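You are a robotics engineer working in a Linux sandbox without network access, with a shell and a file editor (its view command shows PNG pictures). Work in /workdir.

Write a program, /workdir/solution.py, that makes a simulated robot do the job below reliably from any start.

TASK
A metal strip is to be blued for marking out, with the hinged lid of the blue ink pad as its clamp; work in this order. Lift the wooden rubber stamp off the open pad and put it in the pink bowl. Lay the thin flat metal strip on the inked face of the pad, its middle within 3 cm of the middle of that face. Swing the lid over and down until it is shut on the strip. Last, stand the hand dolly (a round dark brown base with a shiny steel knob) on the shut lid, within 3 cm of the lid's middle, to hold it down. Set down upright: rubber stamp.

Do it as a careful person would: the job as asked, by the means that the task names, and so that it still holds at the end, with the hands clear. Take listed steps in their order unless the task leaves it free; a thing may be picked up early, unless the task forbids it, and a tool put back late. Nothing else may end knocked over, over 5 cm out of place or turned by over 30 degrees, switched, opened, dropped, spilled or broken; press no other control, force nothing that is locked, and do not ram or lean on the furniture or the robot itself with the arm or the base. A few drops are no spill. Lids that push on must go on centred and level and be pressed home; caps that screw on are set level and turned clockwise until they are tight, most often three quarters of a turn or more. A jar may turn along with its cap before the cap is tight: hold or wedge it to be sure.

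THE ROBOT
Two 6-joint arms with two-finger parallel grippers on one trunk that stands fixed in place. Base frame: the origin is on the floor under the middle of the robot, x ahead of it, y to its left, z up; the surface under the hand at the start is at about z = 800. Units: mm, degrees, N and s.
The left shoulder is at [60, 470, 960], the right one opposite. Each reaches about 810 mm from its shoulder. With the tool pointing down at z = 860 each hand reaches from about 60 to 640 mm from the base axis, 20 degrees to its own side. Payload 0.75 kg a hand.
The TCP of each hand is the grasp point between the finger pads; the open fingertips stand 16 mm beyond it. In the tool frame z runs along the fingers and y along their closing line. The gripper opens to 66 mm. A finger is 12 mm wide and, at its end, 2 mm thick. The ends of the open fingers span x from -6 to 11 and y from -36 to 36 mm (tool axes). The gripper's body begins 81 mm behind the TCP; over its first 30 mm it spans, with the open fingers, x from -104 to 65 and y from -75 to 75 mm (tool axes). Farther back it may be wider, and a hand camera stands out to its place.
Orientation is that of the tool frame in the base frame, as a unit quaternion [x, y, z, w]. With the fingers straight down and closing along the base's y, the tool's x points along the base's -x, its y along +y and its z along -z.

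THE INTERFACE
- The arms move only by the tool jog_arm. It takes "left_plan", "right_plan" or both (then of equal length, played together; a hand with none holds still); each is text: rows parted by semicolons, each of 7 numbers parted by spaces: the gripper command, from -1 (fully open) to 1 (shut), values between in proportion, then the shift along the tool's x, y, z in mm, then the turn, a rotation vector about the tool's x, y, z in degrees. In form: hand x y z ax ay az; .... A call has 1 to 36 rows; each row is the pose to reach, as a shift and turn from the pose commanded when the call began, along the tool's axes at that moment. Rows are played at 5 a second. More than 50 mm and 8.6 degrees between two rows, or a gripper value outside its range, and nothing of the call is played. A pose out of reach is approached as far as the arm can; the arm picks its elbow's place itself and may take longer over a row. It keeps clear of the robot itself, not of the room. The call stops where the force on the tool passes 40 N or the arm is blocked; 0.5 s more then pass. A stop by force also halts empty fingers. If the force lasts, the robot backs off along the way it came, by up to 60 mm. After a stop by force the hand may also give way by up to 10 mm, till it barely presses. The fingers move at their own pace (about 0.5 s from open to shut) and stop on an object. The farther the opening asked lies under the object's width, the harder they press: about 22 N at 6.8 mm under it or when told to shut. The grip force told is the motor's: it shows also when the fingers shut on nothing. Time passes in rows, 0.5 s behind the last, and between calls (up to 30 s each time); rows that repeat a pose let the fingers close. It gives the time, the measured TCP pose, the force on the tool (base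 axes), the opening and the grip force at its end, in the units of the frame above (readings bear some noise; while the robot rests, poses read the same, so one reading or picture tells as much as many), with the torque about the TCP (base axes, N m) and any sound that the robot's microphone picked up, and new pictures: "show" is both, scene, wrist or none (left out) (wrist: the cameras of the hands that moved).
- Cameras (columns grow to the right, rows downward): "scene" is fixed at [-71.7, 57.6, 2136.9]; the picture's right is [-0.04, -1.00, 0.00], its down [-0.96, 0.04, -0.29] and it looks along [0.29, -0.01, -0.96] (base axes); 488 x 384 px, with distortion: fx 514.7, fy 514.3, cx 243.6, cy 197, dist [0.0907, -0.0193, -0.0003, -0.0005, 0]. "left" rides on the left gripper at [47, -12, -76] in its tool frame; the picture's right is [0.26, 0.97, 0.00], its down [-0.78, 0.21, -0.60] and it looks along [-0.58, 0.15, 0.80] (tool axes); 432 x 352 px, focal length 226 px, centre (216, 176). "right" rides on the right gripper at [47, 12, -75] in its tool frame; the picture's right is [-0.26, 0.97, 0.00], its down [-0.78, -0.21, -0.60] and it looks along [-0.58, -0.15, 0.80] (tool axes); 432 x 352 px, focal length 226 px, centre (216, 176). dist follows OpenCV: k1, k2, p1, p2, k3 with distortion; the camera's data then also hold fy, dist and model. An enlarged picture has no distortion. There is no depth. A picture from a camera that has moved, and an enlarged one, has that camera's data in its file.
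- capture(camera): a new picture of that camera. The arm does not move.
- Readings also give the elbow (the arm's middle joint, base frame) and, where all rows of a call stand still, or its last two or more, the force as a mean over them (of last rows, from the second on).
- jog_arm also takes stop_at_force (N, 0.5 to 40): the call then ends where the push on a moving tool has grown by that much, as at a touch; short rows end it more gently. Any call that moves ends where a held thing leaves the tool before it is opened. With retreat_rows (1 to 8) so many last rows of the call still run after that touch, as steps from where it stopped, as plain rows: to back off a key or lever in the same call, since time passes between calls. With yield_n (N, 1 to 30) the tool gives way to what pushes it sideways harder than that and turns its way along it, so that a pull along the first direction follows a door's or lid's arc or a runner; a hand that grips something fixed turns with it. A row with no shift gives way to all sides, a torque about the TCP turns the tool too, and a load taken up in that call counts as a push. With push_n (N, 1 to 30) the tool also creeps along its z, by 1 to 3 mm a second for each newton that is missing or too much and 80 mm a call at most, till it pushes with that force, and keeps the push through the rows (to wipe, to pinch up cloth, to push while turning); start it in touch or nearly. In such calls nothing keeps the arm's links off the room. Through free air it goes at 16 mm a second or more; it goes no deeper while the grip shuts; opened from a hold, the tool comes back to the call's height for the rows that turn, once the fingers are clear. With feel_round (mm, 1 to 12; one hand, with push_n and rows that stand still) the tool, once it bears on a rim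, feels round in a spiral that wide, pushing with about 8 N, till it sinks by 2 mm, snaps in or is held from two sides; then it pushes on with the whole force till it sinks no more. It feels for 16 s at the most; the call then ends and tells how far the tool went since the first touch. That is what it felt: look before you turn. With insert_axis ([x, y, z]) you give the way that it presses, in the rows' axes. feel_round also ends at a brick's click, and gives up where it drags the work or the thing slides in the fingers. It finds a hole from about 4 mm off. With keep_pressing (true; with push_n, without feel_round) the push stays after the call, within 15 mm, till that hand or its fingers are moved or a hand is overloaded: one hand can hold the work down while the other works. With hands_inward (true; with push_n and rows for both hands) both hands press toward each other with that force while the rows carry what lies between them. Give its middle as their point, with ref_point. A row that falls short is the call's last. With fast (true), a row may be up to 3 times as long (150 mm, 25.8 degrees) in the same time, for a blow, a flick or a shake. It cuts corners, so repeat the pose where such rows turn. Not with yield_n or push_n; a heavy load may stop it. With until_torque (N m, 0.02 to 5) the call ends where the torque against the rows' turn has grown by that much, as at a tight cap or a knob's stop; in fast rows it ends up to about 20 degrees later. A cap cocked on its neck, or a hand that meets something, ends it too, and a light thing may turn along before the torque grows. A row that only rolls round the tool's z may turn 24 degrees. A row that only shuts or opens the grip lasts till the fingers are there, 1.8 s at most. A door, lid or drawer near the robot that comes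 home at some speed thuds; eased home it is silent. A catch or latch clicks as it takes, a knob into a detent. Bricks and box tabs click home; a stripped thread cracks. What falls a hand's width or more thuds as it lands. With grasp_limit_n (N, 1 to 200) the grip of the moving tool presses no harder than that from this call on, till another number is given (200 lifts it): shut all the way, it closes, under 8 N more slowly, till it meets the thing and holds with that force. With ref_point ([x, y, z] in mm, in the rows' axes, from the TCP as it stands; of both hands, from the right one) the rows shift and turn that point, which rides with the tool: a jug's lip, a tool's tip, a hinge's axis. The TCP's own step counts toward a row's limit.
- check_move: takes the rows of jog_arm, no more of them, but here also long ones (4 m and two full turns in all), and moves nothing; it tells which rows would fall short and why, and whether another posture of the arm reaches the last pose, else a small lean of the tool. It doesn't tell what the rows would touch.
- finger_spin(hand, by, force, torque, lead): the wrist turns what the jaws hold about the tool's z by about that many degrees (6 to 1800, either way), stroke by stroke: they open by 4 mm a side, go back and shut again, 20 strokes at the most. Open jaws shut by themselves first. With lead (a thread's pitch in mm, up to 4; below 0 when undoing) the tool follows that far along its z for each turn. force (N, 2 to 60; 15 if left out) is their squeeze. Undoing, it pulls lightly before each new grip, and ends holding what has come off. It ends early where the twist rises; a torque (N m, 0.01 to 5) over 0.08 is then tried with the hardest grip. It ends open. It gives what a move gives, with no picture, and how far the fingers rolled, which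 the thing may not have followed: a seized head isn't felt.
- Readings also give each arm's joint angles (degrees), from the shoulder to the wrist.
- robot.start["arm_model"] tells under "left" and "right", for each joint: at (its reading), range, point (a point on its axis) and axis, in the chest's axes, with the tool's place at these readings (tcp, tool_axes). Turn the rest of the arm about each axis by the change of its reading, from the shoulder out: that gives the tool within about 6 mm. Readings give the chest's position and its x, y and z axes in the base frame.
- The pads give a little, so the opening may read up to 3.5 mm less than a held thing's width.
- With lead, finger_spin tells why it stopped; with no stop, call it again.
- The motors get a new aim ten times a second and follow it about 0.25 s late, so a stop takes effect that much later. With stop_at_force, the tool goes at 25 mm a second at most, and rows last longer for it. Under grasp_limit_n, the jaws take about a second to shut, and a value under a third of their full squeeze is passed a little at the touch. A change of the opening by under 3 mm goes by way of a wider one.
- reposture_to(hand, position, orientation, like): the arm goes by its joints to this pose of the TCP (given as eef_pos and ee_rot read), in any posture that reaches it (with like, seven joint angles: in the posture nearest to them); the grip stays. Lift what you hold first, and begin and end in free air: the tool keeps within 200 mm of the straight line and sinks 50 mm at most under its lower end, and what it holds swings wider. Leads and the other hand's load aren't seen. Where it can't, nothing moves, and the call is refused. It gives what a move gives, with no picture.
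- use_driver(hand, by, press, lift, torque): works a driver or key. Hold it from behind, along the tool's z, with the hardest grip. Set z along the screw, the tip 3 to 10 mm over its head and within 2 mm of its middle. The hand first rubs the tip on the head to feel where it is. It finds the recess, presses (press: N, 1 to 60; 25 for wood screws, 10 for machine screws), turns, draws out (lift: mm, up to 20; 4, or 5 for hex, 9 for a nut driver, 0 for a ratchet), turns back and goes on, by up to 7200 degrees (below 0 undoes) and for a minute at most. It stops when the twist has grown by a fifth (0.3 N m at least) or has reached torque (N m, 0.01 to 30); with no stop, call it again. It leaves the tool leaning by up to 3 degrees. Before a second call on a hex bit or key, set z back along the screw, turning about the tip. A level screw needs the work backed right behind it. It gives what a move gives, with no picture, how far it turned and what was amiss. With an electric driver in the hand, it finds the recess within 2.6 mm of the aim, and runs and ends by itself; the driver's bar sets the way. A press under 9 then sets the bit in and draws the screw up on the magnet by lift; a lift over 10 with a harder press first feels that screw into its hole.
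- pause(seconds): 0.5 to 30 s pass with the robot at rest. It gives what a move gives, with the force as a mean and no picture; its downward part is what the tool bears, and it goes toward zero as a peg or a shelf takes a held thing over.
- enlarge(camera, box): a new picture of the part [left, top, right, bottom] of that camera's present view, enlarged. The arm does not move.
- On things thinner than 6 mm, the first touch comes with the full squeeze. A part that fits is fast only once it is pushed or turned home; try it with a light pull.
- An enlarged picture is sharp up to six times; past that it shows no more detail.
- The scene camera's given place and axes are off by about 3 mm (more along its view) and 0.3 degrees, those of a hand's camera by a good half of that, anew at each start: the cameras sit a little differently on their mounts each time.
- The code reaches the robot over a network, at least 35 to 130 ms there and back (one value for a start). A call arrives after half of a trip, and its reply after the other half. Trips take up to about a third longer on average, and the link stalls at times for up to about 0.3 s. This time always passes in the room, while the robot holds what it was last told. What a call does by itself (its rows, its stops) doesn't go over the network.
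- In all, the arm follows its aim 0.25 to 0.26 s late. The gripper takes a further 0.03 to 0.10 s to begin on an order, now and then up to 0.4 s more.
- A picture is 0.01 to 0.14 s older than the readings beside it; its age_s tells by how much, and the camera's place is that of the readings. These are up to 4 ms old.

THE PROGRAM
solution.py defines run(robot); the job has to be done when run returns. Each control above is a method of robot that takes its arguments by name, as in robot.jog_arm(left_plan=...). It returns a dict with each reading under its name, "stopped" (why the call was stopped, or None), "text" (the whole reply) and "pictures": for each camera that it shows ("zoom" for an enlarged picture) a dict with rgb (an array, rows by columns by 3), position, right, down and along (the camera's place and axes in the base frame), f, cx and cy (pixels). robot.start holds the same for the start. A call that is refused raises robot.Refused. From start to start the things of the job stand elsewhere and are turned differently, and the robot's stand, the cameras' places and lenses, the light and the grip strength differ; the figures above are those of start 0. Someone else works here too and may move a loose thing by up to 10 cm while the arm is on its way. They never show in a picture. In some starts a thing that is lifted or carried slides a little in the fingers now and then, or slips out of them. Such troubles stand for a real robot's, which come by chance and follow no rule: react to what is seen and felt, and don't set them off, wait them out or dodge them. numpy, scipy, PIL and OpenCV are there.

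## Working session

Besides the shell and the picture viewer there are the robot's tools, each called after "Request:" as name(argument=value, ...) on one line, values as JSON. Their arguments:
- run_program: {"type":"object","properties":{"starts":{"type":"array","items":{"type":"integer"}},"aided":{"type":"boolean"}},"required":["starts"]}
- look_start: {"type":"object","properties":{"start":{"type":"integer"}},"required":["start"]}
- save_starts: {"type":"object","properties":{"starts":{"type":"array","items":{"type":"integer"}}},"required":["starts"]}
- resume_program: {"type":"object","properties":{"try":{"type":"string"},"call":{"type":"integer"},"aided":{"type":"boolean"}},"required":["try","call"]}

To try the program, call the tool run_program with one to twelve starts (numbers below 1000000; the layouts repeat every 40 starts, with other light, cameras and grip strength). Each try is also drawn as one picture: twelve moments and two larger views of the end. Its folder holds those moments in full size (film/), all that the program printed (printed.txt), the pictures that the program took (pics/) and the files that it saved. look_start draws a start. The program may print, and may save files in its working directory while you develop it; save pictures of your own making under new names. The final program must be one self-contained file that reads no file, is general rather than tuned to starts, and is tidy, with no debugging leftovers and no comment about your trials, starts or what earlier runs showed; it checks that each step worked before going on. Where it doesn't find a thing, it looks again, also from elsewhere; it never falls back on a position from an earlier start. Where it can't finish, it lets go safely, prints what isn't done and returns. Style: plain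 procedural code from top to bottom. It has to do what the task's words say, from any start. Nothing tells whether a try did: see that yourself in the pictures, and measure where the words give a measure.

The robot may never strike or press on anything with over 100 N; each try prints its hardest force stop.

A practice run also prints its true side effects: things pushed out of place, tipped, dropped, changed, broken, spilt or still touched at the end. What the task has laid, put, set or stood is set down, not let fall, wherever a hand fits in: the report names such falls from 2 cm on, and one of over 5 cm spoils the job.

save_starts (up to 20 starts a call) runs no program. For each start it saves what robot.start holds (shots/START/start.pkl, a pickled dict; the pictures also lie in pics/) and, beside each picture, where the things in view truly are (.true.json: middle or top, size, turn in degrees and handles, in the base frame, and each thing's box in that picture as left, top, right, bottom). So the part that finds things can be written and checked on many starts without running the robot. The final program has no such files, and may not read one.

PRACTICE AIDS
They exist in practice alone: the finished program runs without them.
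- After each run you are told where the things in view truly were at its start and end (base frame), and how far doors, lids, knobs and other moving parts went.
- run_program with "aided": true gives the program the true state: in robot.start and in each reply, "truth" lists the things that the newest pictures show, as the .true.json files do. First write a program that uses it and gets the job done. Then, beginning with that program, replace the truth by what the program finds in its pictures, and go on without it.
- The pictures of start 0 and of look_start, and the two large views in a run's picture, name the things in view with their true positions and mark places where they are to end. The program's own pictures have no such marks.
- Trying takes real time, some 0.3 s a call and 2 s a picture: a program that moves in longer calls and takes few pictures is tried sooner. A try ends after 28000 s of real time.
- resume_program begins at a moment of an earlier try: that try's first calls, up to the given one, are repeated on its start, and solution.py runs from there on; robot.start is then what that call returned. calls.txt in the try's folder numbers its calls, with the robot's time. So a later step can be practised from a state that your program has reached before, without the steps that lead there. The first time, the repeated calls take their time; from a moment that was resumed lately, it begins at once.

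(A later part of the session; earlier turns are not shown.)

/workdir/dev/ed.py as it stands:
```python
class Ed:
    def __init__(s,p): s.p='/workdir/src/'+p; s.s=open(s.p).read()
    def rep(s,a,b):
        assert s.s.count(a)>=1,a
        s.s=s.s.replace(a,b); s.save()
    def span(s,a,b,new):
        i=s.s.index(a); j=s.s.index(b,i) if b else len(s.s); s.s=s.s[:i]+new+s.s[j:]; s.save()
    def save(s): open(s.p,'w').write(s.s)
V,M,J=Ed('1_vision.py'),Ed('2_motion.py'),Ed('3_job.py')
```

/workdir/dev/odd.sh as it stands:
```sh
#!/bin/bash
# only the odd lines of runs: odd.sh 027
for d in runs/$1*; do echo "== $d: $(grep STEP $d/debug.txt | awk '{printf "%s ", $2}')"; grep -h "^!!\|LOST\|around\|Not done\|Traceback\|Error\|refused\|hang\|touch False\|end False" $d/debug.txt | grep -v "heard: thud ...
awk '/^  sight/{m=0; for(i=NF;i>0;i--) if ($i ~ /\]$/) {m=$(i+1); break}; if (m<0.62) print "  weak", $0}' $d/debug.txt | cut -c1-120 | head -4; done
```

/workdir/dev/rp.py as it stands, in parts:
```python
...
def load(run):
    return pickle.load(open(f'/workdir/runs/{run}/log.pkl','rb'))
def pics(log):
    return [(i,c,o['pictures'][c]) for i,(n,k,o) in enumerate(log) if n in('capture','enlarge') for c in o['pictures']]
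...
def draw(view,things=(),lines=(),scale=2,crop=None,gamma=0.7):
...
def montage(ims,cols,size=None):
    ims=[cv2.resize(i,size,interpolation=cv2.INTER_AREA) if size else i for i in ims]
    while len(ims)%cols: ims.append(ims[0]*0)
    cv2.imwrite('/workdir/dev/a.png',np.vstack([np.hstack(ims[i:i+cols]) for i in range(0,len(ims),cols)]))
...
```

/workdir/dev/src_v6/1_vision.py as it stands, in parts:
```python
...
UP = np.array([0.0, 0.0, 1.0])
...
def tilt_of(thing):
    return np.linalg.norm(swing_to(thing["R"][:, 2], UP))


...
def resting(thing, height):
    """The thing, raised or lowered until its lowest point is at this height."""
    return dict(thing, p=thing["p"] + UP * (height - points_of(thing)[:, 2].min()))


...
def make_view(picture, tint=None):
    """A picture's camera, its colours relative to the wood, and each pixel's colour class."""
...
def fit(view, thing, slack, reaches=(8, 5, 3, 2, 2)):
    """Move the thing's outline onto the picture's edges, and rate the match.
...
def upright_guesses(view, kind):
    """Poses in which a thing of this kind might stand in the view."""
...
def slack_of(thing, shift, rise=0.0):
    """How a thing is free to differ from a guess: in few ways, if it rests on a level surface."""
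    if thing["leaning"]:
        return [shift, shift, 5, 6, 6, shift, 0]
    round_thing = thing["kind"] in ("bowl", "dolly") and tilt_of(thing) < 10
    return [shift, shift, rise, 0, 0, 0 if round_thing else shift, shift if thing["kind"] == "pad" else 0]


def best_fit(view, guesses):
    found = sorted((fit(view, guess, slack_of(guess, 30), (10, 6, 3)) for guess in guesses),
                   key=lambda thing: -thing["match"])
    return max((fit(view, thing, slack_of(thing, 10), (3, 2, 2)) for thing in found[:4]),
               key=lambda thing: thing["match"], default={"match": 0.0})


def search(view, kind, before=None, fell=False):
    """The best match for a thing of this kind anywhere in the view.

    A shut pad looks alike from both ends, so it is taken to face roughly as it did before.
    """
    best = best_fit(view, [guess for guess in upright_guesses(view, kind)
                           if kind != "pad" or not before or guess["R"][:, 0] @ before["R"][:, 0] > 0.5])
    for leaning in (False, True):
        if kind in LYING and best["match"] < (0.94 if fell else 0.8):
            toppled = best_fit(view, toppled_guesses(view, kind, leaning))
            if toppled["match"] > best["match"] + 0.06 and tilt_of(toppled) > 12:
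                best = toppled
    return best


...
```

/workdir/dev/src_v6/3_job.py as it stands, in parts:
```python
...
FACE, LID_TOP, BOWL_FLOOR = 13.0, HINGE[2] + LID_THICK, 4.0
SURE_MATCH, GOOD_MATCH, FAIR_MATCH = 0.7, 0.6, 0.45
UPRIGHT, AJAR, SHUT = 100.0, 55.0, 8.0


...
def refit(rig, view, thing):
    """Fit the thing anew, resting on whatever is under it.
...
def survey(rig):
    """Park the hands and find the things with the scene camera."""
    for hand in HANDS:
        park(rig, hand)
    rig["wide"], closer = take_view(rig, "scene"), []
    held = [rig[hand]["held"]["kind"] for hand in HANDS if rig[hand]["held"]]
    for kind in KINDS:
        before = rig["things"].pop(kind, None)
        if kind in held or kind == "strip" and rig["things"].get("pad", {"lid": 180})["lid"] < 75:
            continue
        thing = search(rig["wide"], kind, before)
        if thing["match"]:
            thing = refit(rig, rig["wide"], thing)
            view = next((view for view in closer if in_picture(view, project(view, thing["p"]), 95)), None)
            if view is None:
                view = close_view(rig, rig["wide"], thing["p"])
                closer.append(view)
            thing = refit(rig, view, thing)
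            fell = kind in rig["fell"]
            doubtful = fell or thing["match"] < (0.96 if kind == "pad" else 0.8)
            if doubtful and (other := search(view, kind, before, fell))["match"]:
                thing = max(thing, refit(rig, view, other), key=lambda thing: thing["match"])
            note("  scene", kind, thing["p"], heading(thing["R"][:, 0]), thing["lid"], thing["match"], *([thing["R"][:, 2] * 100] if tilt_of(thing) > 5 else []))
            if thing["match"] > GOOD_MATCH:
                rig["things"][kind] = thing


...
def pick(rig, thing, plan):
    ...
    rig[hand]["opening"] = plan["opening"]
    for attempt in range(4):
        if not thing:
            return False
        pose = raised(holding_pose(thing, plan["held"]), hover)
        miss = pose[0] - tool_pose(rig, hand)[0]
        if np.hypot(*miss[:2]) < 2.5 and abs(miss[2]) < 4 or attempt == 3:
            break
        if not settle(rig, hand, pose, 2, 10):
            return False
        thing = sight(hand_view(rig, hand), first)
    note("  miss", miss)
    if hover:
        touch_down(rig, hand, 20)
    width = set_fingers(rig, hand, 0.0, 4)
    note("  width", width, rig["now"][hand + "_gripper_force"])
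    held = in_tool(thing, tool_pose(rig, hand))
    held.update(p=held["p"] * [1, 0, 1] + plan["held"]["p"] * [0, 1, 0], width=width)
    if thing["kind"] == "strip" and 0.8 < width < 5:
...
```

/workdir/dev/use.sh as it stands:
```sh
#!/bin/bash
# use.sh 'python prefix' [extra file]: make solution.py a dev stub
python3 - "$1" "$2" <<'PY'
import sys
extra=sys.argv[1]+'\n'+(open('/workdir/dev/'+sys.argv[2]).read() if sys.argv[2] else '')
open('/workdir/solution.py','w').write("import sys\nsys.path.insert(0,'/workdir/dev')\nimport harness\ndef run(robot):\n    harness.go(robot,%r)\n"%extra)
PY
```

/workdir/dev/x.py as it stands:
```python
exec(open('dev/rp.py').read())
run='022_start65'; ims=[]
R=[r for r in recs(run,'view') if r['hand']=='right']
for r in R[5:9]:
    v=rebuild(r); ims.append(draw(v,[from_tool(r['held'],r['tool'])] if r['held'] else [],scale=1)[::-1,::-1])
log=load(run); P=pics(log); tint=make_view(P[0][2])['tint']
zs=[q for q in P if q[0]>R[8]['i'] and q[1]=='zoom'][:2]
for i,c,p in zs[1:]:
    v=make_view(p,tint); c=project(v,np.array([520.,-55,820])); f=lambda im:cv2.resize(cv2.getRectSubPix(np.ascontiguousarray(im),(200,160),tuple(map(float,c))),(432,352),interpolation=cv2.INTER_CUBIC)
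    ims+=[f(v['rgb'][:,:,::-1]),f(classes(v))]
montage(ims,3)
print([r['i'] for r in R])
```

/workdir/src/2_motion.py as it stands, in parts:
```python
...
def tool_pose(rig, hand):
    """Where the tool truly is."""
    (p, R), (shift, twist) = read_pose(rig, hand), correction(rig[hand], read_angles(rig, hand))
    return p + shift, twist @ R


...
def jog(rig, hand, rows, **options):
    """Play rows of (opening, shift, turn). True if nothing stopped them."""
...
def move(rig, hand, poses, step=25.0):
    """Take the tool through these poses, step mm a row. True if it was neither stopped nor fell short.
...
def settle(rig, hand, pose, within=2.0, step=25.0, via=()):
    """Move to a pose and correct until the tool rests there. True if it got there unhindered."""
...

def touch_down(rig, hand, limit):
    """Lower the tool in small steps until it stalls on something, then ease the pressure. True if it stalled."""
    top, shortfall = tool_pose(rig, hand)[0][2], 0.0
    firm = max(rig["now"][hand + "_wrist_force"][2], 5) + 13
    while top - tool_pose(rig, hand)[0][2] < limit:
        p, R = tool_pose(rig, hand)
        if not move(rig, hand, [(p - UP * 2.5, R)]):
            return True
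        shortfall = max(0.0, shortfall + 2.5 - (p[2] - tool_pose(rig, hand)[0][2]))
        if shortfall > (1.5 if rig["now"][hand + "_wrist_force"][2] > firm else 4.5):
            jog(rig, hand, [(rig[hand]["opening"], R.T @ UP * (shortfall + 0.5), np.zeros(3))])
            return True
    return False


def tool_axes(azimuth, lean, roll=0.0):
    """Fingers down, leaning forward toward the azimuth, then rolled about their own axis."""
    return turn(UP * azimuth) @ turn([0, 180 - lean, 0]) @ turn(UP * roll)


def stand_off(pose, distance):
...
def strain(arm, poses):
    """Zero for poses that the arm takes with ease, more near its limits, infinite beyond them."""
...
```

Request:
run_program(starts=[264,267,274,273], aided=true)

```text
start 264: the program ran to its end; ended at 214 s after 148 calls; force stops 1, the hardest at 40 N; side effects: none; picture: runs/052_start264/film.png
truly, at the start (base frame, mm): rubber stamp middle [328.0, 50.0, 851.0], turned -90.0 degrees; pink bowl top [542.0, -162.0, 804.0], turned -36.0 degrees; aluminium offcut middle [355.0, 267.0, 801.0], turned -90.0 degrees; ink pad middle [338.0, 50.0, 806.0], turned -90.0 degrees; ink pad lid middle [399.0, 50.0, 841.0], turned to 120.6 degrees (shut 0.0, open 170.0); hand dolly middle [272.0, -195.0, 831.0], turned -111.0 degrees; pink bowl middle [542.0, -162.0, 828.0], turned -36.0 degrees; wood chip middle [488.0, 220.0, 802.0], turned -90.0 degrees
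truly, at the end (base frame, mm): rubber stamp middle [541.0, -158.0, 842.0], turned -120.0 degrees; pink bowl top [542.0, -162.0, 804.0], turned -36.0 degrees; ink pad middle [340.0, 52.0, 806.0], turned -90.0 degrees; ink pad lid middle [339.0, 52.0, 817.0], turned to 0.6 degrees (shut 0.0, open 170.0); hand dolly middle [335.0, 49.0, 850.0], turned -101.0 degrees; wood chip middle [488.0, 220.0, 802.0], turned -90.0 degrees; large loaf tin set middle [645.0, -500.0, 855.0], turned -90.0 degrees
truly, parts that move: ink pad lid turns from 0 (shut) to 170 (open) degrees: 120.6 at the start, 0.6 to 122.2 on the way, 0.6 at the end

start 267: the program ran to its end; ended at 198 s after 146 calls; force stops 0; side effects: none; picture: runs/052_start267/film.png
truly, at the start (base frame, mm): rubber stamp middle [277.0, 0.0, 851.0], turned -90.0 degrees; pink bowl top [474.0, -180.0, 804.0], turned 45.0 degrees; aluminium offcut middle [209.0, 268.0, 801.0], turned -90.0 degrees; ink pad middle [287.0, 0.0, 806.0], turned -90.0 degrees; ink pad lid middle [348.0, 0.0, 841.0], turned to 120.6 degrees (shut 0.0, open 170.0); hand dolly middle [220.0, -221.0, 831.0], turned -27.0 degrees; wood chip middle [437.0, 170.0, 802.0], turned -90.0 degrees; pink bowl middle [474.0, -180.0, 828.0], turned 45.0 degrees
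truly, at the end (base frame, mm): rubber stamp middle [473.0, -176.0, 842.0], turned -118.0 degrees; pink bowl top [475.0, -179.0, 804.0], turned 45.0 degrees; ink pad middle [286.0, -2.0, 806.0], turned -90.0 degrees; ink pad lid middle [285.0, -2.0, 817.0], turned to 0.6 degrees (shut 0.0, open 170.0); hand dolly middle [287.0, 0.0, 850.0], turned 0.0 degrees; wood chip middle [437.0, 170.0, 802.0], turned -90.0 degrees; pink bowl middle [475.0, -179.0, 828.0], turned 45.0 degrees
truly, parts that move: ink pad lid turns from 0 (shut) to 170 (open) degrees: 120.6 at the start, 0.5 to 123.9 on the way, 0.6 at the end

start 274: the program ran to its end; ended at 228 s after 160 calls; force stops 0; side effects: none; picture: runs/052_start274/film.png
truly, at the start (base frame, mm): rubber stamp middle [493.0, -50.0, 851.0], turned -90.0 degrees; pink bowl top [670.0, -187.0, 804.0], turned 6.0 degrees; aluminium offcut middle [568.0, 21.0, 801.0], turned -90.0 degrees; ink pad middle [503.0, -50.0, 806.0], turned -90.0 degrees; ink pad lid middle [564.0, -50.0, 841.0], turned to 120.6 degrees (shut 0.0, open 170.0); hand dolly middle [312.0, -236.0, 831.0], turned -142.0 degrees; pink bowl middle [670.0, -187.0, 828.0], turned 6.0 degrees
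truly, at the end (base frame, mm): rubber stamp middle [672.0, -186.0, 842.0], turned -112.0 degrees; pink bowl top [672.0, -186.0, 804.0], turned 6.0 degrees; aluminium offcut middle [497.0, -52.0, 814.0], turned -70.0 degrees; ink pad middle [503.0, -49.0, 806.0], turned -89.0 degrees; ink pad lid middle [502.0, -49.0, 816.0], turned to 0.5 degrees (shut 0.0, open 170.0); hand dolly middle [503.0, -50.0, 850.0], turned -142.0 degrees
truly, parts that move: ink pad lid turns from 0 (shut) to 170 (open) degrees: 120.6 at the start, 0.5 to 122.3 on the way, 0.5 at the end

start 273: the program ran to its end; ended at 182 s after 128 calls; force stops 0; side effects: none; picture: runs/052_start273/film.png
truly, at the start (base frame, mm): rubber stamp middle [282.0, 0.0, 851.0], turned -90.0 degrees; pink bowl top [372.0, -190.0, 804.0], turned -90.0 degrees; aluminium offcut middle [360.0, 144.0, 801.0], turned -90.0 degrees; ink pad middle [292.0, 0.0, 806.0], turned -90.0 degrees; ink pad lid middle [353.0, 0.0, 841.0], turned to 120.6 degrees (shut 0.0, open 170.0); hand dolly middle [239.0, -119.0, 831.0], turned 74.0 degrees; pink bowl middle [372.0, -190.0, 828.0], turned -90.0 degrees; wood chip middle [442.0, 170.0, 802.0], turned -90.0 degrees
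truly, at the end (base frame, mm): rubber stamp middle [373.0, -190.0, 842.0], turned -114.0 degrees; ink pad middle [289.0, 0.0, 806.0], turned -90.0 degrees; ink pad lid middle [288.0, 0.0, 817.0], turned to 0.7 degrees (shut 0.0, open 170.0); hand dolly middle [291.0, 1.0, 850.0], turned 72.0 degrees; pink bowl middle [373.0, -189.0, 828.0], turned -90.0 degrees; wood chip middle [442.0, 170.0, 802.0], turned -90.0 degrees
truly, parts that move: ink pad lid turns from 0 (shut) to 170 (open) degrees: 120.6 at the start, 0.3 to 122.4 on the way, 0.7 at the end
```

```bash
cd /workdir && cp dev/final_v3.py solution.py; dev/odd.sh 052; grep -h "^pick\|touch" runs/052*/debug.txt | cut -c1-120
```

```text
== runs/052_start264: stamp strip strip lid lid dolly 
!! stopped 133 stopped in row 1 (right hand): the force on the tool passed its limit at 40 N (the readings are from after the stop); the commanded pos
  weak   sight strip [ 0. -0.  0.] [ 0.  0. -0.] 0.0
== runs/052_start267: stamp strip strip lid lid dolly 
!! 52 left hand out of reach, approached as far as the arm can: row 8 (row 8: the arm would meet the robot's body; short by 5.0 mm and 0.0 degrees)
  weak   sight strip [-0.1 -0.  -0. ] [ 0. -0. -0.] 0.0
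== runs/052_start273: stamp strip lid lid dolly 
== runs/052_start274: stamp stamp strip lid lid dolly 
  around strip [226.4   1.2 800. ] 0.3
  around strip [297.7 413.8 800. ] 0.37
  around strip [ 268.5 -421.   800. ] 0.56
  around strip [550.4  30.9 800. ] 0.21
  around strip [616.7 409.7 800. ] 0.45
  around strip [ 537.  -411.5  800. ] 0.4
  around strip [563.3  24.7 800. ] 1.0
pick stamp right 8.6 z [  6.3  12.4 -99. ] 28.0 54.0 [ 534.5 -163.1  804. ]
  touch True [1.7 1.8 0.9] tilt 0.7
pick strip left 0.6 z [  -0.   -0. -100.] 16.0 42.0 [331.9  47.4 813. ]
pick strip left 5.6 z [  -0.    0. -100.] 16.0 42.0 [332.2  47.5 813. ]
  touch True [ 0.4 -0.5  3.2] tilt 0.1
pick dolly right 9.7 z [  8.4  11.1 -99. ] 36.0 62.0 [333.6  49.  819. ]
  touch True [-1.4 -0.6  9.6] tilt 0.2
pick stamp right 0.0 z [   0.    0. -100.] 28.0 54.0 [ 473.7 -168.5  804. ]
  touch True [-0.2  2.1  2. ] tilt 0.4
pick strip left 33.0 z [   0.    0. -100.] 50.0 66.0 [287.6   8.8 813. ]
pick strip left 21.5 z [   0.   -0. -100.] 16.0 42.0 [287.6   8.8 813. ]
  touch True [-0.  -2.8  1.5] tilt 0.5
pick dolly right 6.67 z [   0.    0. -100.] 36.0 62.0 [284.9   6.  819. ]
  touch True [0.9 2.1 2.2] tilt 0.4
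pick stamp right 0.0 z [   0.    0. -100.] 28.0 54.0 [ 381.4 -185.2  804. ]
  touch True [ 1.9 -0.4  1.2] tilt 0.3
pick strip left 0.0 z [   0.   -0. -100.] 16.0 42.0 [300.6   3.9 813. ]
  touch True [ 1.7 -1.7  0.7] tilt 0.3
pick dolly right 12.0 z [   0.    0. -100.] 36.0 62.0 [296.6   2.7 819. ]
  touch True [2.  1.8 3.9] tilt 0.6
pick stamp right 77.8 z [  6.1  12.5 -99. ] 28.0 54.0 [360. -40. 800.]
pick stamp right 35.1 z [ 37.6  37.3 -84.8] 28.0 54.0 [ 664.7 -185.9  804. ]
  touch True [ 2.   1.1 -0.1] tilt 0.7
pick strip left 66.0 z [ -1.1 -74.3 -66.9] 16.0 42.0 [497.2 -45.8 813. ]
  touch True [ 0.1 -2.3  0.8] tilt 0.5
pick dolly right 16.0 z [ 19.7  19.3 -96.1] 36.0 62.0 [497.3 -44.7 819. ]
  touch True [ 0.4 -0.1  0.5] tilt 0.3
```

```bash
cd /workdir && python - <<'E'
exec(open('dev/rp.py').read())
log=load('052_start264')
for i in list(range(128,141)):
    n,k,o=log[i]
    if n=='jog_arm':
        rows=k['right_plan'].split(';') if 'right_plan' in k else []
        print(i,[round(float(r.split()[3]),1) for r in rows][-6:],np.array(o['right_eef_pos']),np.array(o['right_wrist_force']),np.array(o['right_joint angles']),bool(o['stopped']))
E
sed -n '/STEP stamp 1/,/STEP strip 1/p' runs/052_start274/debug.txt | grep -v "locate\|scene [pbd]" | cut -c1-170; grep "pick stamp" runs/050_start274/debug.txt
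```

```text
128 [-18.5, -23.6, -28.6, -33.6] [ 275.1 -194.6  869.8] [ -1.3  -1.4 -12.6] [ 52.7   5.6   0.  122.5  -1.8  44.8   1.1] False
130 [22.4, 24.4, 26.4, 19.9, 13.5, 15.5] [346.   52.3 898.8] [-16.3 -31.   -6.5] [61.7 52.3  0.  37.5 -1.3 84.   1.2] False
132 [-0.0, 12.7, 20.2, 27.7] [340.3  58.5 876.2] [3.7 8.  4.1] [62.4 53.6  0.  39.3 -0.9 80.9  1. ] False
133 [-29.1] [343.1  54.2 873.4] [ 9.3 17.4  2.7] [62.1 53.1  0.  40.8 -1.4 80.2  1.4] True
134 [-25.1] [341.8  55.3 877.9] [14.8 27.6 -1.7] [62.1 52.7  0.  40.8 -1.  80.2  1.3] False
135 [4.5] [341.   55.6 875.9] [10.2 17.6 -4.2] [62.2 52.4  0.  41.8 -1.  79.3  1.2] False
136 [2.5] [340.8  55.7 876.2] [ 4.2  7.  -5.9] [62.2 52.4  0.  41.8 -1.  79.3  1.3] False
137 [2.5] [340.8  56.1 876.6] [-3.9 -9.2 -7.1] [62.2 52.3  0.  41.7 -1.  79.3  1.3] False
138 [-6.6] [340.1  55.  877.7] [-3.8 -9.6 -9.7] [62.2 52.3  0.  41.5 -1.  79.9  1.3] False
139 [0.0, 0.0, 0.0, 0.0, 0.0] [340.1  56.7 883.2] [ 3.7  6.  -4.1] [62.2 52.2  0.  40.6 -0.7 80.4  1.3] False
140 [-17.1, -29.1, -41.0, -53.0, -36.2] [338.9  53.9 940.3] [-14.8 -30.7  -7.7] [62.3 52.4  0.  29.4 -0.8 91.7  1.3] False
STEP stamp 1 clock 6.1
pick stamp right 77.8 z [  6.1  12.5 -99. ] 28.0 54.0 [360. -40. 800.]
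  sight stamp [-2.  -2.   2.9] [-8.9  2.2  1. ] 0.98
  scene stamp [487.2 -45.9 813. ] 177.8 0.0 0.99
  scene strip [ 284.9 -226.3  800. ] 2.6 0.0 0.45
STEP stamp 2 clock 49.7
pick stamp right 35.1 z [ 37.6  37.3 -84.8] 28.0 54.0 [ 664.7 -185.9  804. ]
  sight stamp [-1.4 -0.8  1.3] [0. 0. 3.] 0.9
  sight stamp [-0.1  0.3 -0.8] [-0.  -0.  -0.4] 0.83
  miss [-0.2  0.  -0.1]
  width 26.4 24.3
  hold [ 2.5 -1.8  2.1] [-1.5  0.5  0. ] 0.83 26.4
  hold [ 2.  -2.2  4.6] [0.8 0.  0.4] 0.71 26.4
  sight bowl [-0.5  0.7 -0.6] [ 0.  0. -0.] 0.75
  touch True [ 2.   1.1 -0.1] tilt 0.7
  scene stamp [ 666.8 -183.7  804. ] -23.2 0.0 0.99
  scene strip [ 306.9 -225.1  800. ] 121.8 0.0 0.45
STEP strip 1 clock 83.3
pick stamp right 35.1 z [ 37.6  37.3 -84.8] 28.0 54.0 [ 664.7 -185.9  804. ]
```

```bash
cd /workdir && cat > dev/td.py <<'E'
exec(open('dev/rp.py').read())
rows=[]
for d in sorted(glob.glob('runs/02[678]_*')+glob.glob('runs/04[456]_*')+glob.glob('runs/05[02-9]_*')):
    try: log=load(d[5:])
    except Exception: continue
    for i in range(2,len(log)-1):
        n,k,o=log[i]; pn,pk,po=log[i-1]
        if n!='jog_arm' or pn!='jog_arm': continue
        h='left' if 'left_plan' in k else 'right'
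        if h+'_plan' not in pk: continue
        r=k[h+'_plan'].split(';'); v=np.array(r[0].split(),float)
        if len(r)==1 and not v[4:].any() and v[3]<0 and abs(v[1:4]).max()>1:
            R=Rotation.from_quat(po[h+'_ee_rot']).as_matrix()
            j=i-1
            while log[j][0]=='jog_arm' and h+'_plan' in log[j][1] and ';' not in log[j][1][h+'_plan']: j-=1
            f=[log[q][2][h+'_wrist_force'][2] for q in range(j+1,i)]
            kind='table' if o[h+'_width']>38 and o[h+'_gripper_force']<3 else 'lid' if o[h+'_width']<1 else 'strip' if abs(o[h+'_width']-15)<3 or o[h+'_width']>45 else 'stamp' if o[h+'_width']<30 else 'dolly'
            rows.append((kind,round(np.linalg.norm(v[1:4])-0.5,1),po[h+'_wrist_force'][2],po[h+'_joint angles'][3],d[5:],i,f[-5:]))
for kind in ('table','strip','stamp','lid','dolly'):
    a=[r for r in rows if r[0]==kind]; print(kind,len(a),'Fz',np.percentile([r[2] for r in a],[0,5,25,50,100]),'short',np.percentile([r[1] for r in a],[0,25,50,100]))
    for r in sorted(a,key=lambda r:r[2])[:4]: print('   ',r)
E
python dev/td.py; grep -h "  touch" runs/02[678]*/debug.txt runs/04[456]*/debug.txt runs/05*/debug.txt | sed 's/\[ */[/; s/ *\]/]/' | awk '{gsub(/\]/,"",$5); print $5}' | sort -n | awk '{a[NR]=$1} END{print NR, a[1], a[int(NR*.5)], a[int(NR*.9)], a[NR-6],a[NR-5],a[NR-4],a[NR-3],a[NR-2],a[NR-1],a[NR]}'
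```

```text
table 48 Fz [ 4.6  4.9  8.7 12.4 33.8] short [2.5 4.5 4.9 6.9]
    ('table', np.float64(4.9), 4.6, 56.6, '046_start235', 45, [2.9, 5.7, 4.6])
    ('table', np.float64(4.6), 4.7, 49.5, '046_start246', 85, [3.1, 3.6, 4.0, 4.7])
    ('table', np.float64(5.3), 4.9, 49.8, '045_start246', 214, [3.9, 3.3, 4.2, 4.9])
    ('table', np.float64(4.5), 5.0, 51.8, '045_start251', 58, [3.7, 5.0])
strip 41 Fz [ 4.9  6.2  7.6  9.8 16.2] short [2.5 4.6 5.2 6.6]
    ('strip', np.float64(4.5), 4.9, 42.5, '046_start246', 119, [1.0, 4.5, 4.1, 4.1, 4.9])
    ('strip', np.float64(4.7), 5.8, 49.2, '046_start242', 54, [4.7, 4.8, 6.3, 5.8])
    ('strip', np.float64(4.7), 6.2, 62.2, '027_start96', 61, [-6.4, 5.5, 5.5, 4.0, 6.2])
    ('strip', np.float64(4.7), 6.4, 72.1, '052_start274', 79, [6.3, 4.4, 5.2, 6.4])
stamp 47 Fz [ 1.   6.2  7.5  8.5 16.8] short [2.9 4.8 5.7 7. ]
    ('stamp', np.float64(6.5), 1.0, 32.4, '027_start87', 30, [-1.2, -1.6, -0.5, 0.3, 1.0])
    ('stamp', np.float64(4.2), 5.5, 47.2, '026_start86', 69, [5.3, 5.7, 5.5, 9.6, 5.5])
    ('stamp', np.float64(4.8), 6.2, 59.4, '027_start81', 24, [3.1, 4.5, 5.0, 6.2])
    ('stamp', np.float64(5.0), 6.3, 53.2, '050_start274', 28, [2.4, 4.7, 6.3])
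lid 40 Fz [ 7.1  7.6  9.1 10.5 19.1] short [2.6 4.6 5.1 7. ]
    ('lid', np.float64(2.9), 7.1, 74.9, '026_start122', 95, [5.5, 5.9, 7.1])
    ('lid', np.float64(4.8), 7.5, 75.0, '027_start94', 113, [5.3, 6.6, 7.5])
    ('lid', np.float64(4.5), 7.6, 78.7, '045_start242', 116, [5.6, 7.6])
    ('lid', np.float64(4.6), 8.1, 76.1, '045_start244', 126, [6.8, 8.1])
dolly 41 Fz [-7.1 -1.   5.9  8.1 16.4] short [2.6 4.7 5.3 7. ]
    ('dolly', np.float64(6.2), -7.1, 41.7, '052_start264', 138, [2.7, -1.7, -4.2, -5.9, -7.1])
    ('dolly', np.float64(5.8), -1.5, 50.9, '045_start247', 161, [-1.5, -3.3, -1.3, -1.2, -1.5])
    ('dolly', np.float64(6.1), -1.0, 38.2, '050_start274', 136, [6.5, -4.7, -4.5, -1.4, -1.0])
    ('dolly', np.float64(5.0), 1.4, 39.4, '050_start264', 121, [-2.1, 1.4])
129 -2.4 0.9 3.2 3.5 3.9 4.4 4.4 4.5 9.6 22.
```

```bash
cd /workdir && cat > dev/td2.py <<'E'
exec(open('dev/rp.py').read())
for d in sorted(glob.glob('runs/02[678]_*')+glob.glob('runs/04[456]_*')+glob.glob('runs/05[02-9]_*')):
    try: log=load(d[5:])
    except Exception: continue
    for i in range(2,len(log)-1):
        n,k,o=log[i]; pn,pk,po=log[i-1]
        if n!='jog_arm' or pn!='jog_arm': continue
        h='left' if 'left_plan' in k else 'right'
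        if h+'_plan' not in pk: continue
        r=k[h+'_plan'].split(';'); v=np.array(r[0].split(),float)
        if len(r)==1 and not v[4:].any() and v[3]<0 and abs(v[1:4]).max()>1 and o[h+'_width']>22 and o[h+'_gripper_force']<3:
            j=i-1
            while log[j][0]=='jog_arm': j-=1
            a=j
            while log[a][0]!='jog_arm': a-=1
            z=[log[a][2][h+'_eef_pos'][2]]+[log[q][2][h+'_eef_pos'][2] for q in range(j+1,i)]
            print(d[5:],'down',round(z[0]-z[-1],1),-np.diff(z),np.array([log[q][2][h+'_wrist_force'][2] for q in range(j+1,i)]),'elbow',po[h+'_joint angles'][3],'width',log[i+1][2][h+'_width'])
E
python dev/td2.py | sort -k3 -n | cut -c1-170
```

```text
045_start251 down 0.4 [0.1 0.3] [3.7 5. ] elbow 51.8 width 0.0
046_start235 down 2.7 [ 1.4 -0.4  1.7] [2.9 5.7 4.6] elbow 56.6 width 0.0
050_start267 down 3.0 [2.7 0.2 0.1] [6.1 5.9 6.2] elbow 128.4 width 0.0
026_start86 down 3.2 [ 2.8  0.5 -0.1] [5.2 7.7 8.7] elbow 48.1 width 14.9
026_start118 down 3.5 [ 1.5  1.2  0.8 -0. ] [2.9 4.1 6.4 9. ] elbow 72.4 width 14.9
026_start122 down 3.7 [ 1.7  2.  -0.  -0. ] [ 2.3  6.7  8.9 11.1] elbow 49.2 width 14.9
046_start242 down 4.4 [ 1.5  3.  -0.1 -0. ] [4.  4.1 6.1 7.3] elbow 54.1 width 14.7
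026_start146 down 4.8 [0.2 3.2 1.1 0.3] [ 6.4  6.1  6.2 10.4] elbow 71.6 width 0.0
045_start246 down 4.8 [ 2.6  1.2 -0.   1. ] [3.9 3.3 4.2 4.9] elbow 49.8 width 15.1
046_start246 down 5.4 [1.2 0.7 2.2 1.3] [3.1 3.6 4.  4.7] elbow 49.5 width 0.0
052_start274 down 5.6 [ 2.3  1.   2.2 -0.   0.1] [4.4 4.2 5.9 6.7 8.4] elbow 45.1 width 14.9
026_start88 down 5.9 [ 2.9  2.3  0.7 -0. ] [ 5.5  5.3 13.2 15.1] elbow 100.5 width 14.8
046_start235 down 5.9 [ 2.6  1.1  1.4  0.8 -0. ] [3.5 3.3 4.5 7.1 8.7] elbow 36.2 width 14.8
046_start238 down 6.0 [ 2.6  0.5  2.4  0.6 -0.1] [ 3.3  4.1  3.8  7.3 10.8] elbow 75.9 width 14.8
045_start242 down 6.1 [ 2.7  0.7  2.6 -0.2  0.3] [6.2 5.8 5.5 6.9 8.1] elbow 54.4 width 14.7
046_start226 down 6.3 [2.6 1.1 2.  0.2 0.4] [6.6 5.5 6.8 8.2 9.1] elbow 77.7 width 48.6
026_start146 down 6.4 [2.1 3.  0.9 0.1 0.3] [ 4.3  5.   8.1 10.9 14.7] elbow 54.4 width 49.0
050_start274 down 6.5 [-0.7  4.3  1.7  1.1  0.1] [4.1 4.4 5.5 6.8 7.9] elbow 42.1 width 14.9
026_start98 down 6.7 [2.4 0.3 2.3 1.6 0.1] [1.5 3.7 4.  6.1 8.3] elbow 68.6 width 48.8
028_start65 down 6.7 [2.7 2.  1.8 0.1 0.1] [ 6.6  7.2 13.2 22.3 29.6] elbow 129.9 width 15.1
027_start83 down 6.8 [ 2.8  2.6  1.4  0.1 -0.1] [ 5.1  4.8  9.6 12.3 15.8] elbow 80.7 width 14.9
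052_start264 down 7.0 [ 3.6  2.   1.3  0.1 -0. ] [ 5.7  5.5 11.8 16.5 21.8] elbow 115.3 width 14.8
027_start94 down 7.3 [ 1.9  3.   2.4 -0.2  0.2] [3.6 2.5 4.3 7.2 9.3] elbow 45.7 width 15.2
028_start45 down 7.8 [4.3 2.5 0.3 0.5 0.2] [ 3.7  1.7  5.   6.7 10.6] elbow 59.7 width 14.9
026_start145 down 8.2 [ 2.1  2.6  2.1  1.3  0.1 -0. ] [ 6.9  6.3  7.2 16.2 22.8 33.8] elbow 130.2 width 28.1
050_start264 down 8.2 [ 2.5  2.7  2.3  0.7 -0. ] [ 6.7  6.   6.4 12.4 20. ] elbow 115.9 width 14.8
052_start273 down 8.3 [ 2.2  3.2  2.4  0.5 -0. ] [ 7.5  6.   6.1 13.  16.2] elbow 93.6 width 14.8
027_start93 down 8.4 [ 2.4  2.8  1.8  1.3 -0.   0.1] [ 5.4  5.5  4.7 10.8 13.4 19.4] elbow 93.0 width 14.8
027_start97 down 8.6 [2.9 3.  2.4 0.1 0.2] [ 6.6  7.   6.7 15.2 23.9] elbow 116.3 width 15.0
027_start99 down 8.7 [ 2.6  3.4  1.9  0.8 -0. ] [ 6.   5.6  4.6 12.8 18.6] elbow 114.2 width 15.0
046_start218 down 9.0 [2.8 0.2 2.9 2.6 0.3 0.2] [3.6 4.  3.8 4.7 6.3 9.8] elbow 69.9 width 48.8
045_start251 down 9.1 [2.7 2.9 2.5 0.8 0.2] [ 7.8  6.7  7.1 17.  27.6] elbow 134.1 width 14.8
027_start96 down 9.2 [ 2.9  2.1  2.4  1.7 -0.   0.1] [ 5.6  6.2  5.9  8.  14.3 19.4] elbow 101.8 width 14.8
045_start246 down 9.2 [ 5.5 -0.   3.2  0.2  0.3] [3.8 4.7 4.5 7.  8.5] elbow 58.5 width 15.1
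026_start91 down 9.3 [ 2.5  4.   1.8  1.  -0. ] [ 4.5  5.5  4.8  8.1 10.7] elbow 45.5 width 15.0
052_start267 down 9.3 [ 2.2  3.1  1.9  2.1 -0. ] [ 6.2  6.5  6.4 12.1 20.1] elbow 128.8 width 14.8
045_start244 down 9.7 [ 2.8  2.8  2.3  1.7 -0.   0.1] [ 6.5  7.   5.6  8.2 13.9 16.9] elbow 101.7 width 15.1
046_start246 down 9.7 [ 1.8  3.2  1.   3.2  0.7 -0.2] [4.6 3.5 5.7 4.8 7.5 8.9] elbow 72.3 width 49.0
027_start81 down 9.9 [3.3 2.3 3.1 1.  0.1 0.1] [ 5.4  5.7  5.5  8.7 13.4 17.1] elbow 77.2 width 14.8
027_start90 down 9.9 [ 1.5  2.7  2.5  2.4  0.8 -0. ] [ 6.6  5.   5.7  5.9  9.1 12.8] elbow 96.5 width 15.0
050_start267 down 10.0 [2.4 2.9 1.8 2.7 0.2] [ 6.7  6.3  7.3  6.4 21.3] elbow 140.4 width 48.8
045_start251 down 10.2 [6.6 1.  2.3 0.1 0.2] [ 2.9  3.8  4.6  7.9 11.9] elbow 57.5 width 48.7
027_start92 down 10.3 [ 2.3  2.2  2.6  3.1  0.1 -0. ] [ 5.6  6.5  6.1 10.6 17.1 25.7] elbow 128.6 width 14.8
045_start248 down 10.6 [ 2.4  3.   2.3  2.5  0.4 -0. ] [ 4.7  6.5  6.8  7.3 12.8 16.5] elbow 101.0 width 14.8
045_start247 down 10.7 [ 2.7  2.1  2.4  2.2  1.3 -0. ] [ 5.3  6.2  6.5  6.2 11.7 17.5] elbow 101.7 width 14.9
027_start87 down 11.2 [3.5 2.7 3.  1.7 0.1 0.2] [ 5.2  5.8  5.8  5.9 13.2 18.3] elbow 101.5 width 14.8
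027_start95 down 11.2 [2.5 3.3 2.5 2.6 0.2 0.1] [ 5.3  5.9  5.7  5.6 11.4 16.4] elbow 90.6 width 15.0
027_start80 down 11.3 [3.3 2.6 2.8 2.3 0.2 0.1] [ 7.2  6.9  7.3  8.4 17.6 24.1] elbow 121.4 width 14.8
```

```bash
cd /workdir && head -14 runs/052_start274/debug.txt | cut -c1-170; head -6 runs/050_start274/debug.txt | cut -c1-170; python - <<'E'
exec(open('dev/rp.py').read())
log=load('052_start274')
for i in list(range(1,24)):
    n,k,o=log[i]
    if n=='jog_arm':
        h='left' if 'left_plan' in k else 'right'
        rows=k[h+'_plan'].split(';')
        print(i,h,len(rows),rows[-1],np.array(o[h+'_eef_pos']),np.array(o[h+'_wrist_force']),np.array(o[h+'_joint angles']),o['stopped'])
    else: print(i,n,k)
P=pics(log); w=make_view(P[0][2]); z=make_view(P[1][2],w['tint'])
t=search(w,'stamp'); print(t['p'],tilt_of(t),t['match']); t=fit(w,resting(t,813),slack_of(t,10)); t=fit(z,resting(t,813),slack_of(t,10)); print(t['p'],tilt_of(t),t['match'])
u=best_fit(w,upright_guesses(w,'stamp')); print(u['p'],u['match']); u=fit(w,resting(u,813),slack_of(u,10)); print(u['match']); u=fit(z,resting(u,813),slack_of(u,10)); print(u['p'],u['match'])
montage([draw(w,[t],scale=6,crop=(t['p'],400,400)),draw(z,[t],scale=2,crop=(t['p'],400,400)),draw(z,[u],scale=2,crop=(t['p'],400,400))],3)
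E
```

```text
  scene pad [498.2 -46.4 800. ] -0.7 120.94 1.0
  scene bowl [ 664.7 -185.9  800. ] -0.0 0.0 1.0
  scene stamp [488.9 -45.7 819.4] -1.8 0.0 0.93 [ -5.1 -21.2  97.6]
  scene strip [ 306.6 -225.3  800. ] 121.7 0.0 0.44
  scene dolly [ 304.3 -231.   800. ] 0.0 0.0 0.94
STEP stamp 1 clock 6.1
pick stamp right 77.8 z [  6.1  12.5 -99. ] 28.0 54.0 [360. -40. 800.]
  locate right 359 [-8.6  1.5  4.2] [-8.6  1.5  4.2] [ 2.1  2.6 -1.2]
  locate right 353 [ 0.1 -0.3 -0.1] [-8.5  1.1  3.6] [ 2.1  2.6 -0.8]
  sight stamp [-2.  -2.   2.9] [-8.9  2.2  1. ] 0.98
  scene pad [497.5 -46.6 800. ] -0.8 121.3 1.0
  scene bowl [ 664.7 -185.9  800. ] -0.0 0.0 1.0
  scene stamp [487.2 -45.9 813. ] 177.8 0.0 0.99
  scene strip [ 284.9 -226.3  800. ] 2.6 0.0 0.45
  scene pad [498.2 -46.4 800. ] -0.7 121.0 1.0
  scene bowl [ 664.7 -185.9  800. ] -0.0 0.0 1.0
  scene stamp [487.9 -45.7 813. ] -2.0 0.0 0.99
  scene strip [ 284.6 -225.9  800. ] -0.2 0.0 0.45
  scene dolly [ 304.3 -231.   800. ] -0.0 0.0 0.94
STEP stamp 1 clock 6.1
1 left 13 -1.000 35.470 410.018 65.738 0.550 -1.008 -0.034 [ 253.4  472.  1037.3] [9.9 0.2 6.7] [ -1.4 -31.7   0.  123.5   0.7  88.   -1.6] None
2 right 10 -1.000 121.236 -270.521 4.809 -0.459 -0.244 0.034 [ 248.9 -467.5 1038.7] [11.5  0.9  2.9] [  0.4 -32.3   0.  123.6   0.3  89.    0.2] None
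3 capture {'camera': 'scene'}
4 enlarge {'camera': 'scene', 'box': [166, 137, 354, 284]}
5 enlarge {'camera': 'scene', 'box': [221, 198, 415, 351]}
6 enlarge {'camera': 'scene', 'box': [75, 188, 267, 340]}
7 right 20 -1.000 -222.147 389.097 86.857 -2.130 -8.368 -96.351 [468.1 -82.9 956.1] [-18.3 -17.6  -5.1] [ 42.7  39.4   0.   50.6   2.3  82.5 -53.6] None
8 capture {'camera': 'right'}
9 right 2 -1.000 -11.099 -23.378 5.538 2.138 2.284 -1.747 [490.8 -67.8 953.4] [-21.8 -21.2  -7.7] [ 43.2  48.6   0.   34.1  -0.4  89.4 -54.6] None
10 capture {'camera': 'right'}
11 right 7 -0.636 -10.643 5.108 43.977 -0.716 6.196 -0.029 [489.4 -53.6 908.8] [-4.7 -7.3  1.2] [ 45.9  63.5   0.   13.6  -5.4  99.9 -53. ] None
12 right 3 -0.636 -0.330 5.805 23.234 -2.068 0.899 -0.140 [486.5 -53.7 885.8] [1.1 0.8 3. ] [ 46.   65.2   0.   14.6  -5.   99.3 -52.7] None
13 right 1 -0.636 7.268 2.084 26.115 -1.049 1.769 -0.711 [482.2 -61.6 842. ] [20.9 21.  -1.5] [ 46.   64.8   0.   24.   -5.6  94.  -52.7] None
14 right 5 -1.000 0.000 0.000 0.000 0.000 0.000 0.000 [480.9 -61.9 837.4] [ 4.1  4.5 -5.9] [ 46.   64.6   0.   25.2  -5.5  93.3 -52.7] None
15 right 5 -1.000 8.609 3.456 -81.970 2.117 -2.493 1.313 [479.9 -65.4 920.6] [16.1 16.6 -2. ] [ 45.7  58.    0.   22.2  -5.2  99.4 -52.8] None
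16 right 22 -1.000 383.836 270.999 -105.107 -2.808 4.328 95.567 [ 252.9 -474.7 1035.9] [11.7  1.2  2.9] [  1.  -32.2   0.  124.1  -2.4  87.5  -0.9] None
17 capture {'camera': 'scene'}
18 enlarge {'camera': 'scene', 'box': [166, 137, 353, 284]}
19 enlarge {'camera': 'scene', 'box': [221, 198, 415, 351]}
20 enlarge {'camera': 'scene', 'box': [75, 188, 267, 339]}
21 right 16 -1.000 -231.890 402.570 76.752 -11.949 -32.581 -44.238 [469.8 -76.5 943.7] [-11.  -11.2  -0.8] [44.8 24.4  0.  84.1 -4.  39.7 -0.6] None
22 capture {'camera': 'right'}
23 right 1 -1.000 -1.494 5.690 0.473 -1.015 -0.422 0.120 [468.3 -70.2 944.4] [-6.2 -6.9  3.2] [45.1 24.7  0.  83.8 -2.9 39.  -1.1] None
[488.  -39.1 807.4] 18.950810716328355 0.8494852146756482
[488.9 -45.7 819.4] 12.575557318897076 0.9296570663033634
[487.7 -40.4 800. ] 0.7893852118671663
0.7891897819698633
[488.  -45.7 813. ] 0.9913884836230213
```

View /workdir/dev/a.png

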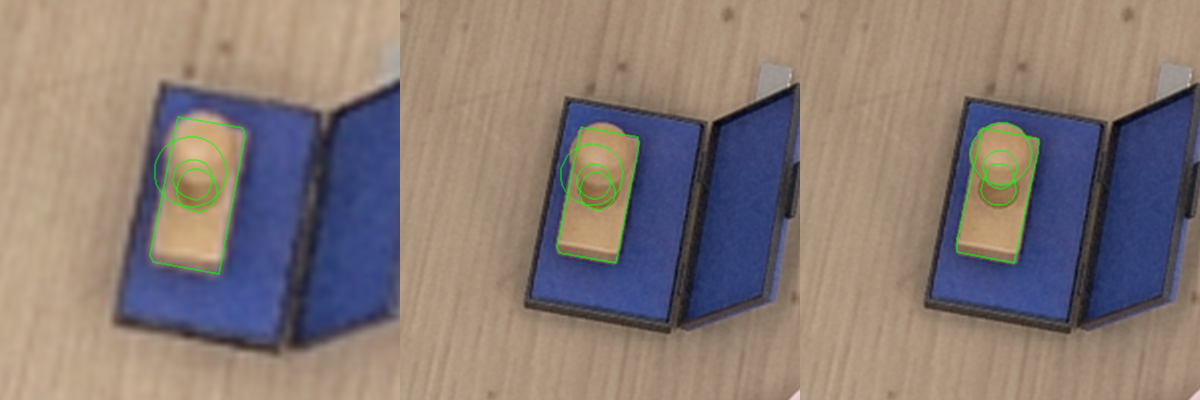

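```bash
cd /workdir && sed -n '/STEP strip 1/,/STEP lid 1/p' runs/052_start267/debug.txt | grep -v "locate\|scene [pbd]\|scene stamp" | cut -c1-170; python - <<'E'
exec(open('dev/ed.py').read())
M.span("def touch_down(","def tool_axes(",'''def touch_down(rig, hand, limit):
    """Lower the tool in small steps until it stalls on something, then ease the pressure. True if it stalled.

    Friction alone can hold the tool for a few steps, so the less force it meets, the longer it has to stall.
    """
    top, shortfall = tool_pose(rig, hand)[0][2], 0.0
    firm = max(rig["now"][hand + "_wrist_force"][2], 5) + 13
    while top - tool_pose(rig, hand)[0][2] < limit:
        p, R = tool_pose(rig, hand)
        if not move(rig, hand, [(p - UP * 2.5, R)]):
            return True
        sunk, force = p[2] - tool_pose(rig, hand)[0][2], rig["now"][hand + "_wrist_force"][2]
        shortfall = 2.5 - sunk + (shortfall if sunk < 1.8 else 0.0)
        if shortfall > (1.5 if force > firm else np.interp(force, (5, 10), (11, 4.5))):
            jog(rig, hand, [(rig[hand]["opening"], R.T @ UP * (shortfall + 0.5), np.zeros(3))])
            return True
    return False


''')
J.rep('''            doubtful = fell or thing["match"] < (0.96 if kind == "pad" else 0.8)
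            if doubtful and (other := search(view, kind, before, fell))["match"]:
                thing = max(thing, refit(rig, view, other), key=lambda thing: thing["match"])
''','''            doubtful = fell or thing["leaning"] or tilt_of(thing) > 10 or thing["match"] < CLEAR_MATCH[kind]
            if doubtful and (other := search(view, kind, before, fell))["match"]:
                thing = max(thing, refit(rig, view, other), key=merit)
''')
J.rep('''SURE_MATCH, GOOD_MATCH, FAIR_MATCH = 0.7, 0.6, 0.45
''','''SURE_MATCH, GOOD_MATCH, FAIR_MATCH = 0.7, 0.6, 0.45
CLEAR_MATCH = {"pad": 0.96, "bowl": 0.8, "stamp": 0.8, "strip": 0.8, "dolly": 0.8}
''')
V.rep('''def search(view, kind''','''def merit(thing):
    """The thing's match, less a little if it is not upright: such poses are freer, and fit by chance more often."""
    return thing["match"] - (0.06 if thing["match"] and (thing["leaning"] or tilt_of(thing) > 10) else 0.0)


def search(view, kind''')
J.rep('''        if not settle(rig, hand, pose, 2, 10):
            return False
        thing = sight''','''        if np.isinf(strain(rig[hand], [pose])) or not settle(rig, hand, pose, 2, 10):
            return False
        thing = sight''')
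E
sed -n '/^def merit/,/^# ---/p' src/1_vision.py
```

```text
STEP strip 1 clock 42.5
pick strip left 33.0 z [   0.    0. -100.] 50.0 66.0 [287.6   8.8 813. ]
  sight strip [0.1 0.2 0.1] [ 0.   0.  -0.1] 1.0
  sight strip [-0.1 -0.  -0. ] [ 0. -0. -0.] 0.0
  scene strip [220.4 212.2 800. ] 0.7 0.0 1.0
STEP strip 2 clock 60.4
pick strip left 21.5 z [   0.   -0. -100.] 16.0 42.0 [287.6   8.8 813. ]
  sight strip [0.  0.2 0.1] [-0. -0. -0.] 1.0
!! 52 left hand out of reach, approached as far as the arm can: row 8 (row 8: the arm would meet the robot's body; short by 5.0 mm and 0.0 degrees)
  sight strip [-0.1  0.2  0. ] [ 0. -0.  0.] 1.0
  miss [0.6 0.1 0.2]
  width 14.8 27.1
  hold [ 2.  -1.7 15.6] [ 0.8  1.5 -0.2] 0.92 14.8
  hold [ 2.3 -0.7 15.7] [-0.4 -1.6 -0. ] 0.91 14.8
  sight pad [ 0.7  0.5 -1. ] [0.  0.  0.4] 0.89 119.51 120.22
  touch True [-0.  -2.8  1.5] tilt 0.5
  scene strip [285.5   5.7 813. ] 25.7 0.0 1.0
STEP lid 1 clock 101.7
def merit(thing):
    """The thing's match, less a little if it is not upright: such poses are freer, and fit by chance more often."""
    return thing["match"] - (0.06 if thing["match"] and (thing["leaning"] or tilt_of(thing) > 10) else 0.0)


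def search(view, kind, before=None, fell=False):
    """The best match for a thing of this kind anywhere in the view.

    A shut pad looks alike from both ends, so it is taken to face roughly as it did before.
    """
    best = best_fit(view, [guess for guess in upright_guesses(view, kind)
                           if kind != "pad" or not before or guess["R"][:, 0] @ before["R"][:, 0] > 0.5])
    for leaning in (False, True):
        if kind in LYING and best["match"] < (0.94 if fell else 0.8):
            toppled = best_fit(view, toppled_guesses(view, kind, leaning))
            if toppled["match"] > best["match"] + 0.06 and tilt_of(toppled) > 12:
                best = toppled
    return best


# ---------------------------------------------------------------- locating a hand camera
```

```bash
cd /workdir && python - <<'E'
exec(open('dev/ed.py').read())
V.span("def merit(","def search(",'''def askew(thing):
    return thing["leaning"] or tilt_of(thing) > 10


def merit(thing):
    """The thing's match, less a little if it is askew: such poses are freer, and fit by chance more often."""
    return thing["match"] - 0.06 * askew(thing)


''')
V.rep('''if toppled["match"] > best["match"] + 0.06 and tilt_of(toppled) > 12:''','''if toppled["match"] and merit(toppled) > best["match"] and tilt_of(toppled) > 12:''')
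J.rep('''fell or thing["leaning"] or tilt_of(thing) > 10 or thing''','''fell or askew(thing) or thing''')
E
cat dev/x_drop.py; python dev/build.py /tmp/x.py; dev/use.sh "" ""
```

```text
# practice only: let the thing go at a chosen share of its first carry
import os,re
_n=int(re.search(r'start(\d+)',os.getcwd()).group(1))
_rng=np.random.default_rng(_n)
_drop={k:_rng.uniform(*r) for k,r in DROPS.items()}
_armed=[None]
_carry,_jog=carry_to,jog
def carry_to(rig,hand,goal,pad):
    k=rig[hand]['held']['kind']
    _armed[0]=_drop.pop(k,None)
    r=_carry(rig,hand,goal,pad); _armed[0]=None
    return r
def jog(rig,hand,rows,**o):
    if _armed[0] is None: return _jog(rig,hand,rows,**o)
    f,_armed[0]=_armed[0],None
    k=max(1,int(round(f*len(rows)))); w=min(66,rig['now'][hand+'_width']+30)
    rows=(rows+[rows[-1]]*2)[:min(36,k+2)]
    rows=[(w if i>=k else a,b,c) for i,(a,b,c) in enumerate(rows)]
    kind=rig[hand]['held']['kind']
    _jog(rig,hand,rows); _jog(rig,hand,[(w,np.zeros(3),np.zeros(3))]*3)
    p,R=tool_pose(rig,hand)
    _jog(rig,hand,[(w,np.array([0,0,-40.]),np.zeros(3)),(w,np.array([0,0,-60.]),np.zeros(3))]+[(0.0,np.array([0,0,-60.]),np.zeros(3))]*4)
    print('DROP',kind,round(f,2),np.round(p),TRUTH(kind))
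    return False
undefined set()
1501 lines
```

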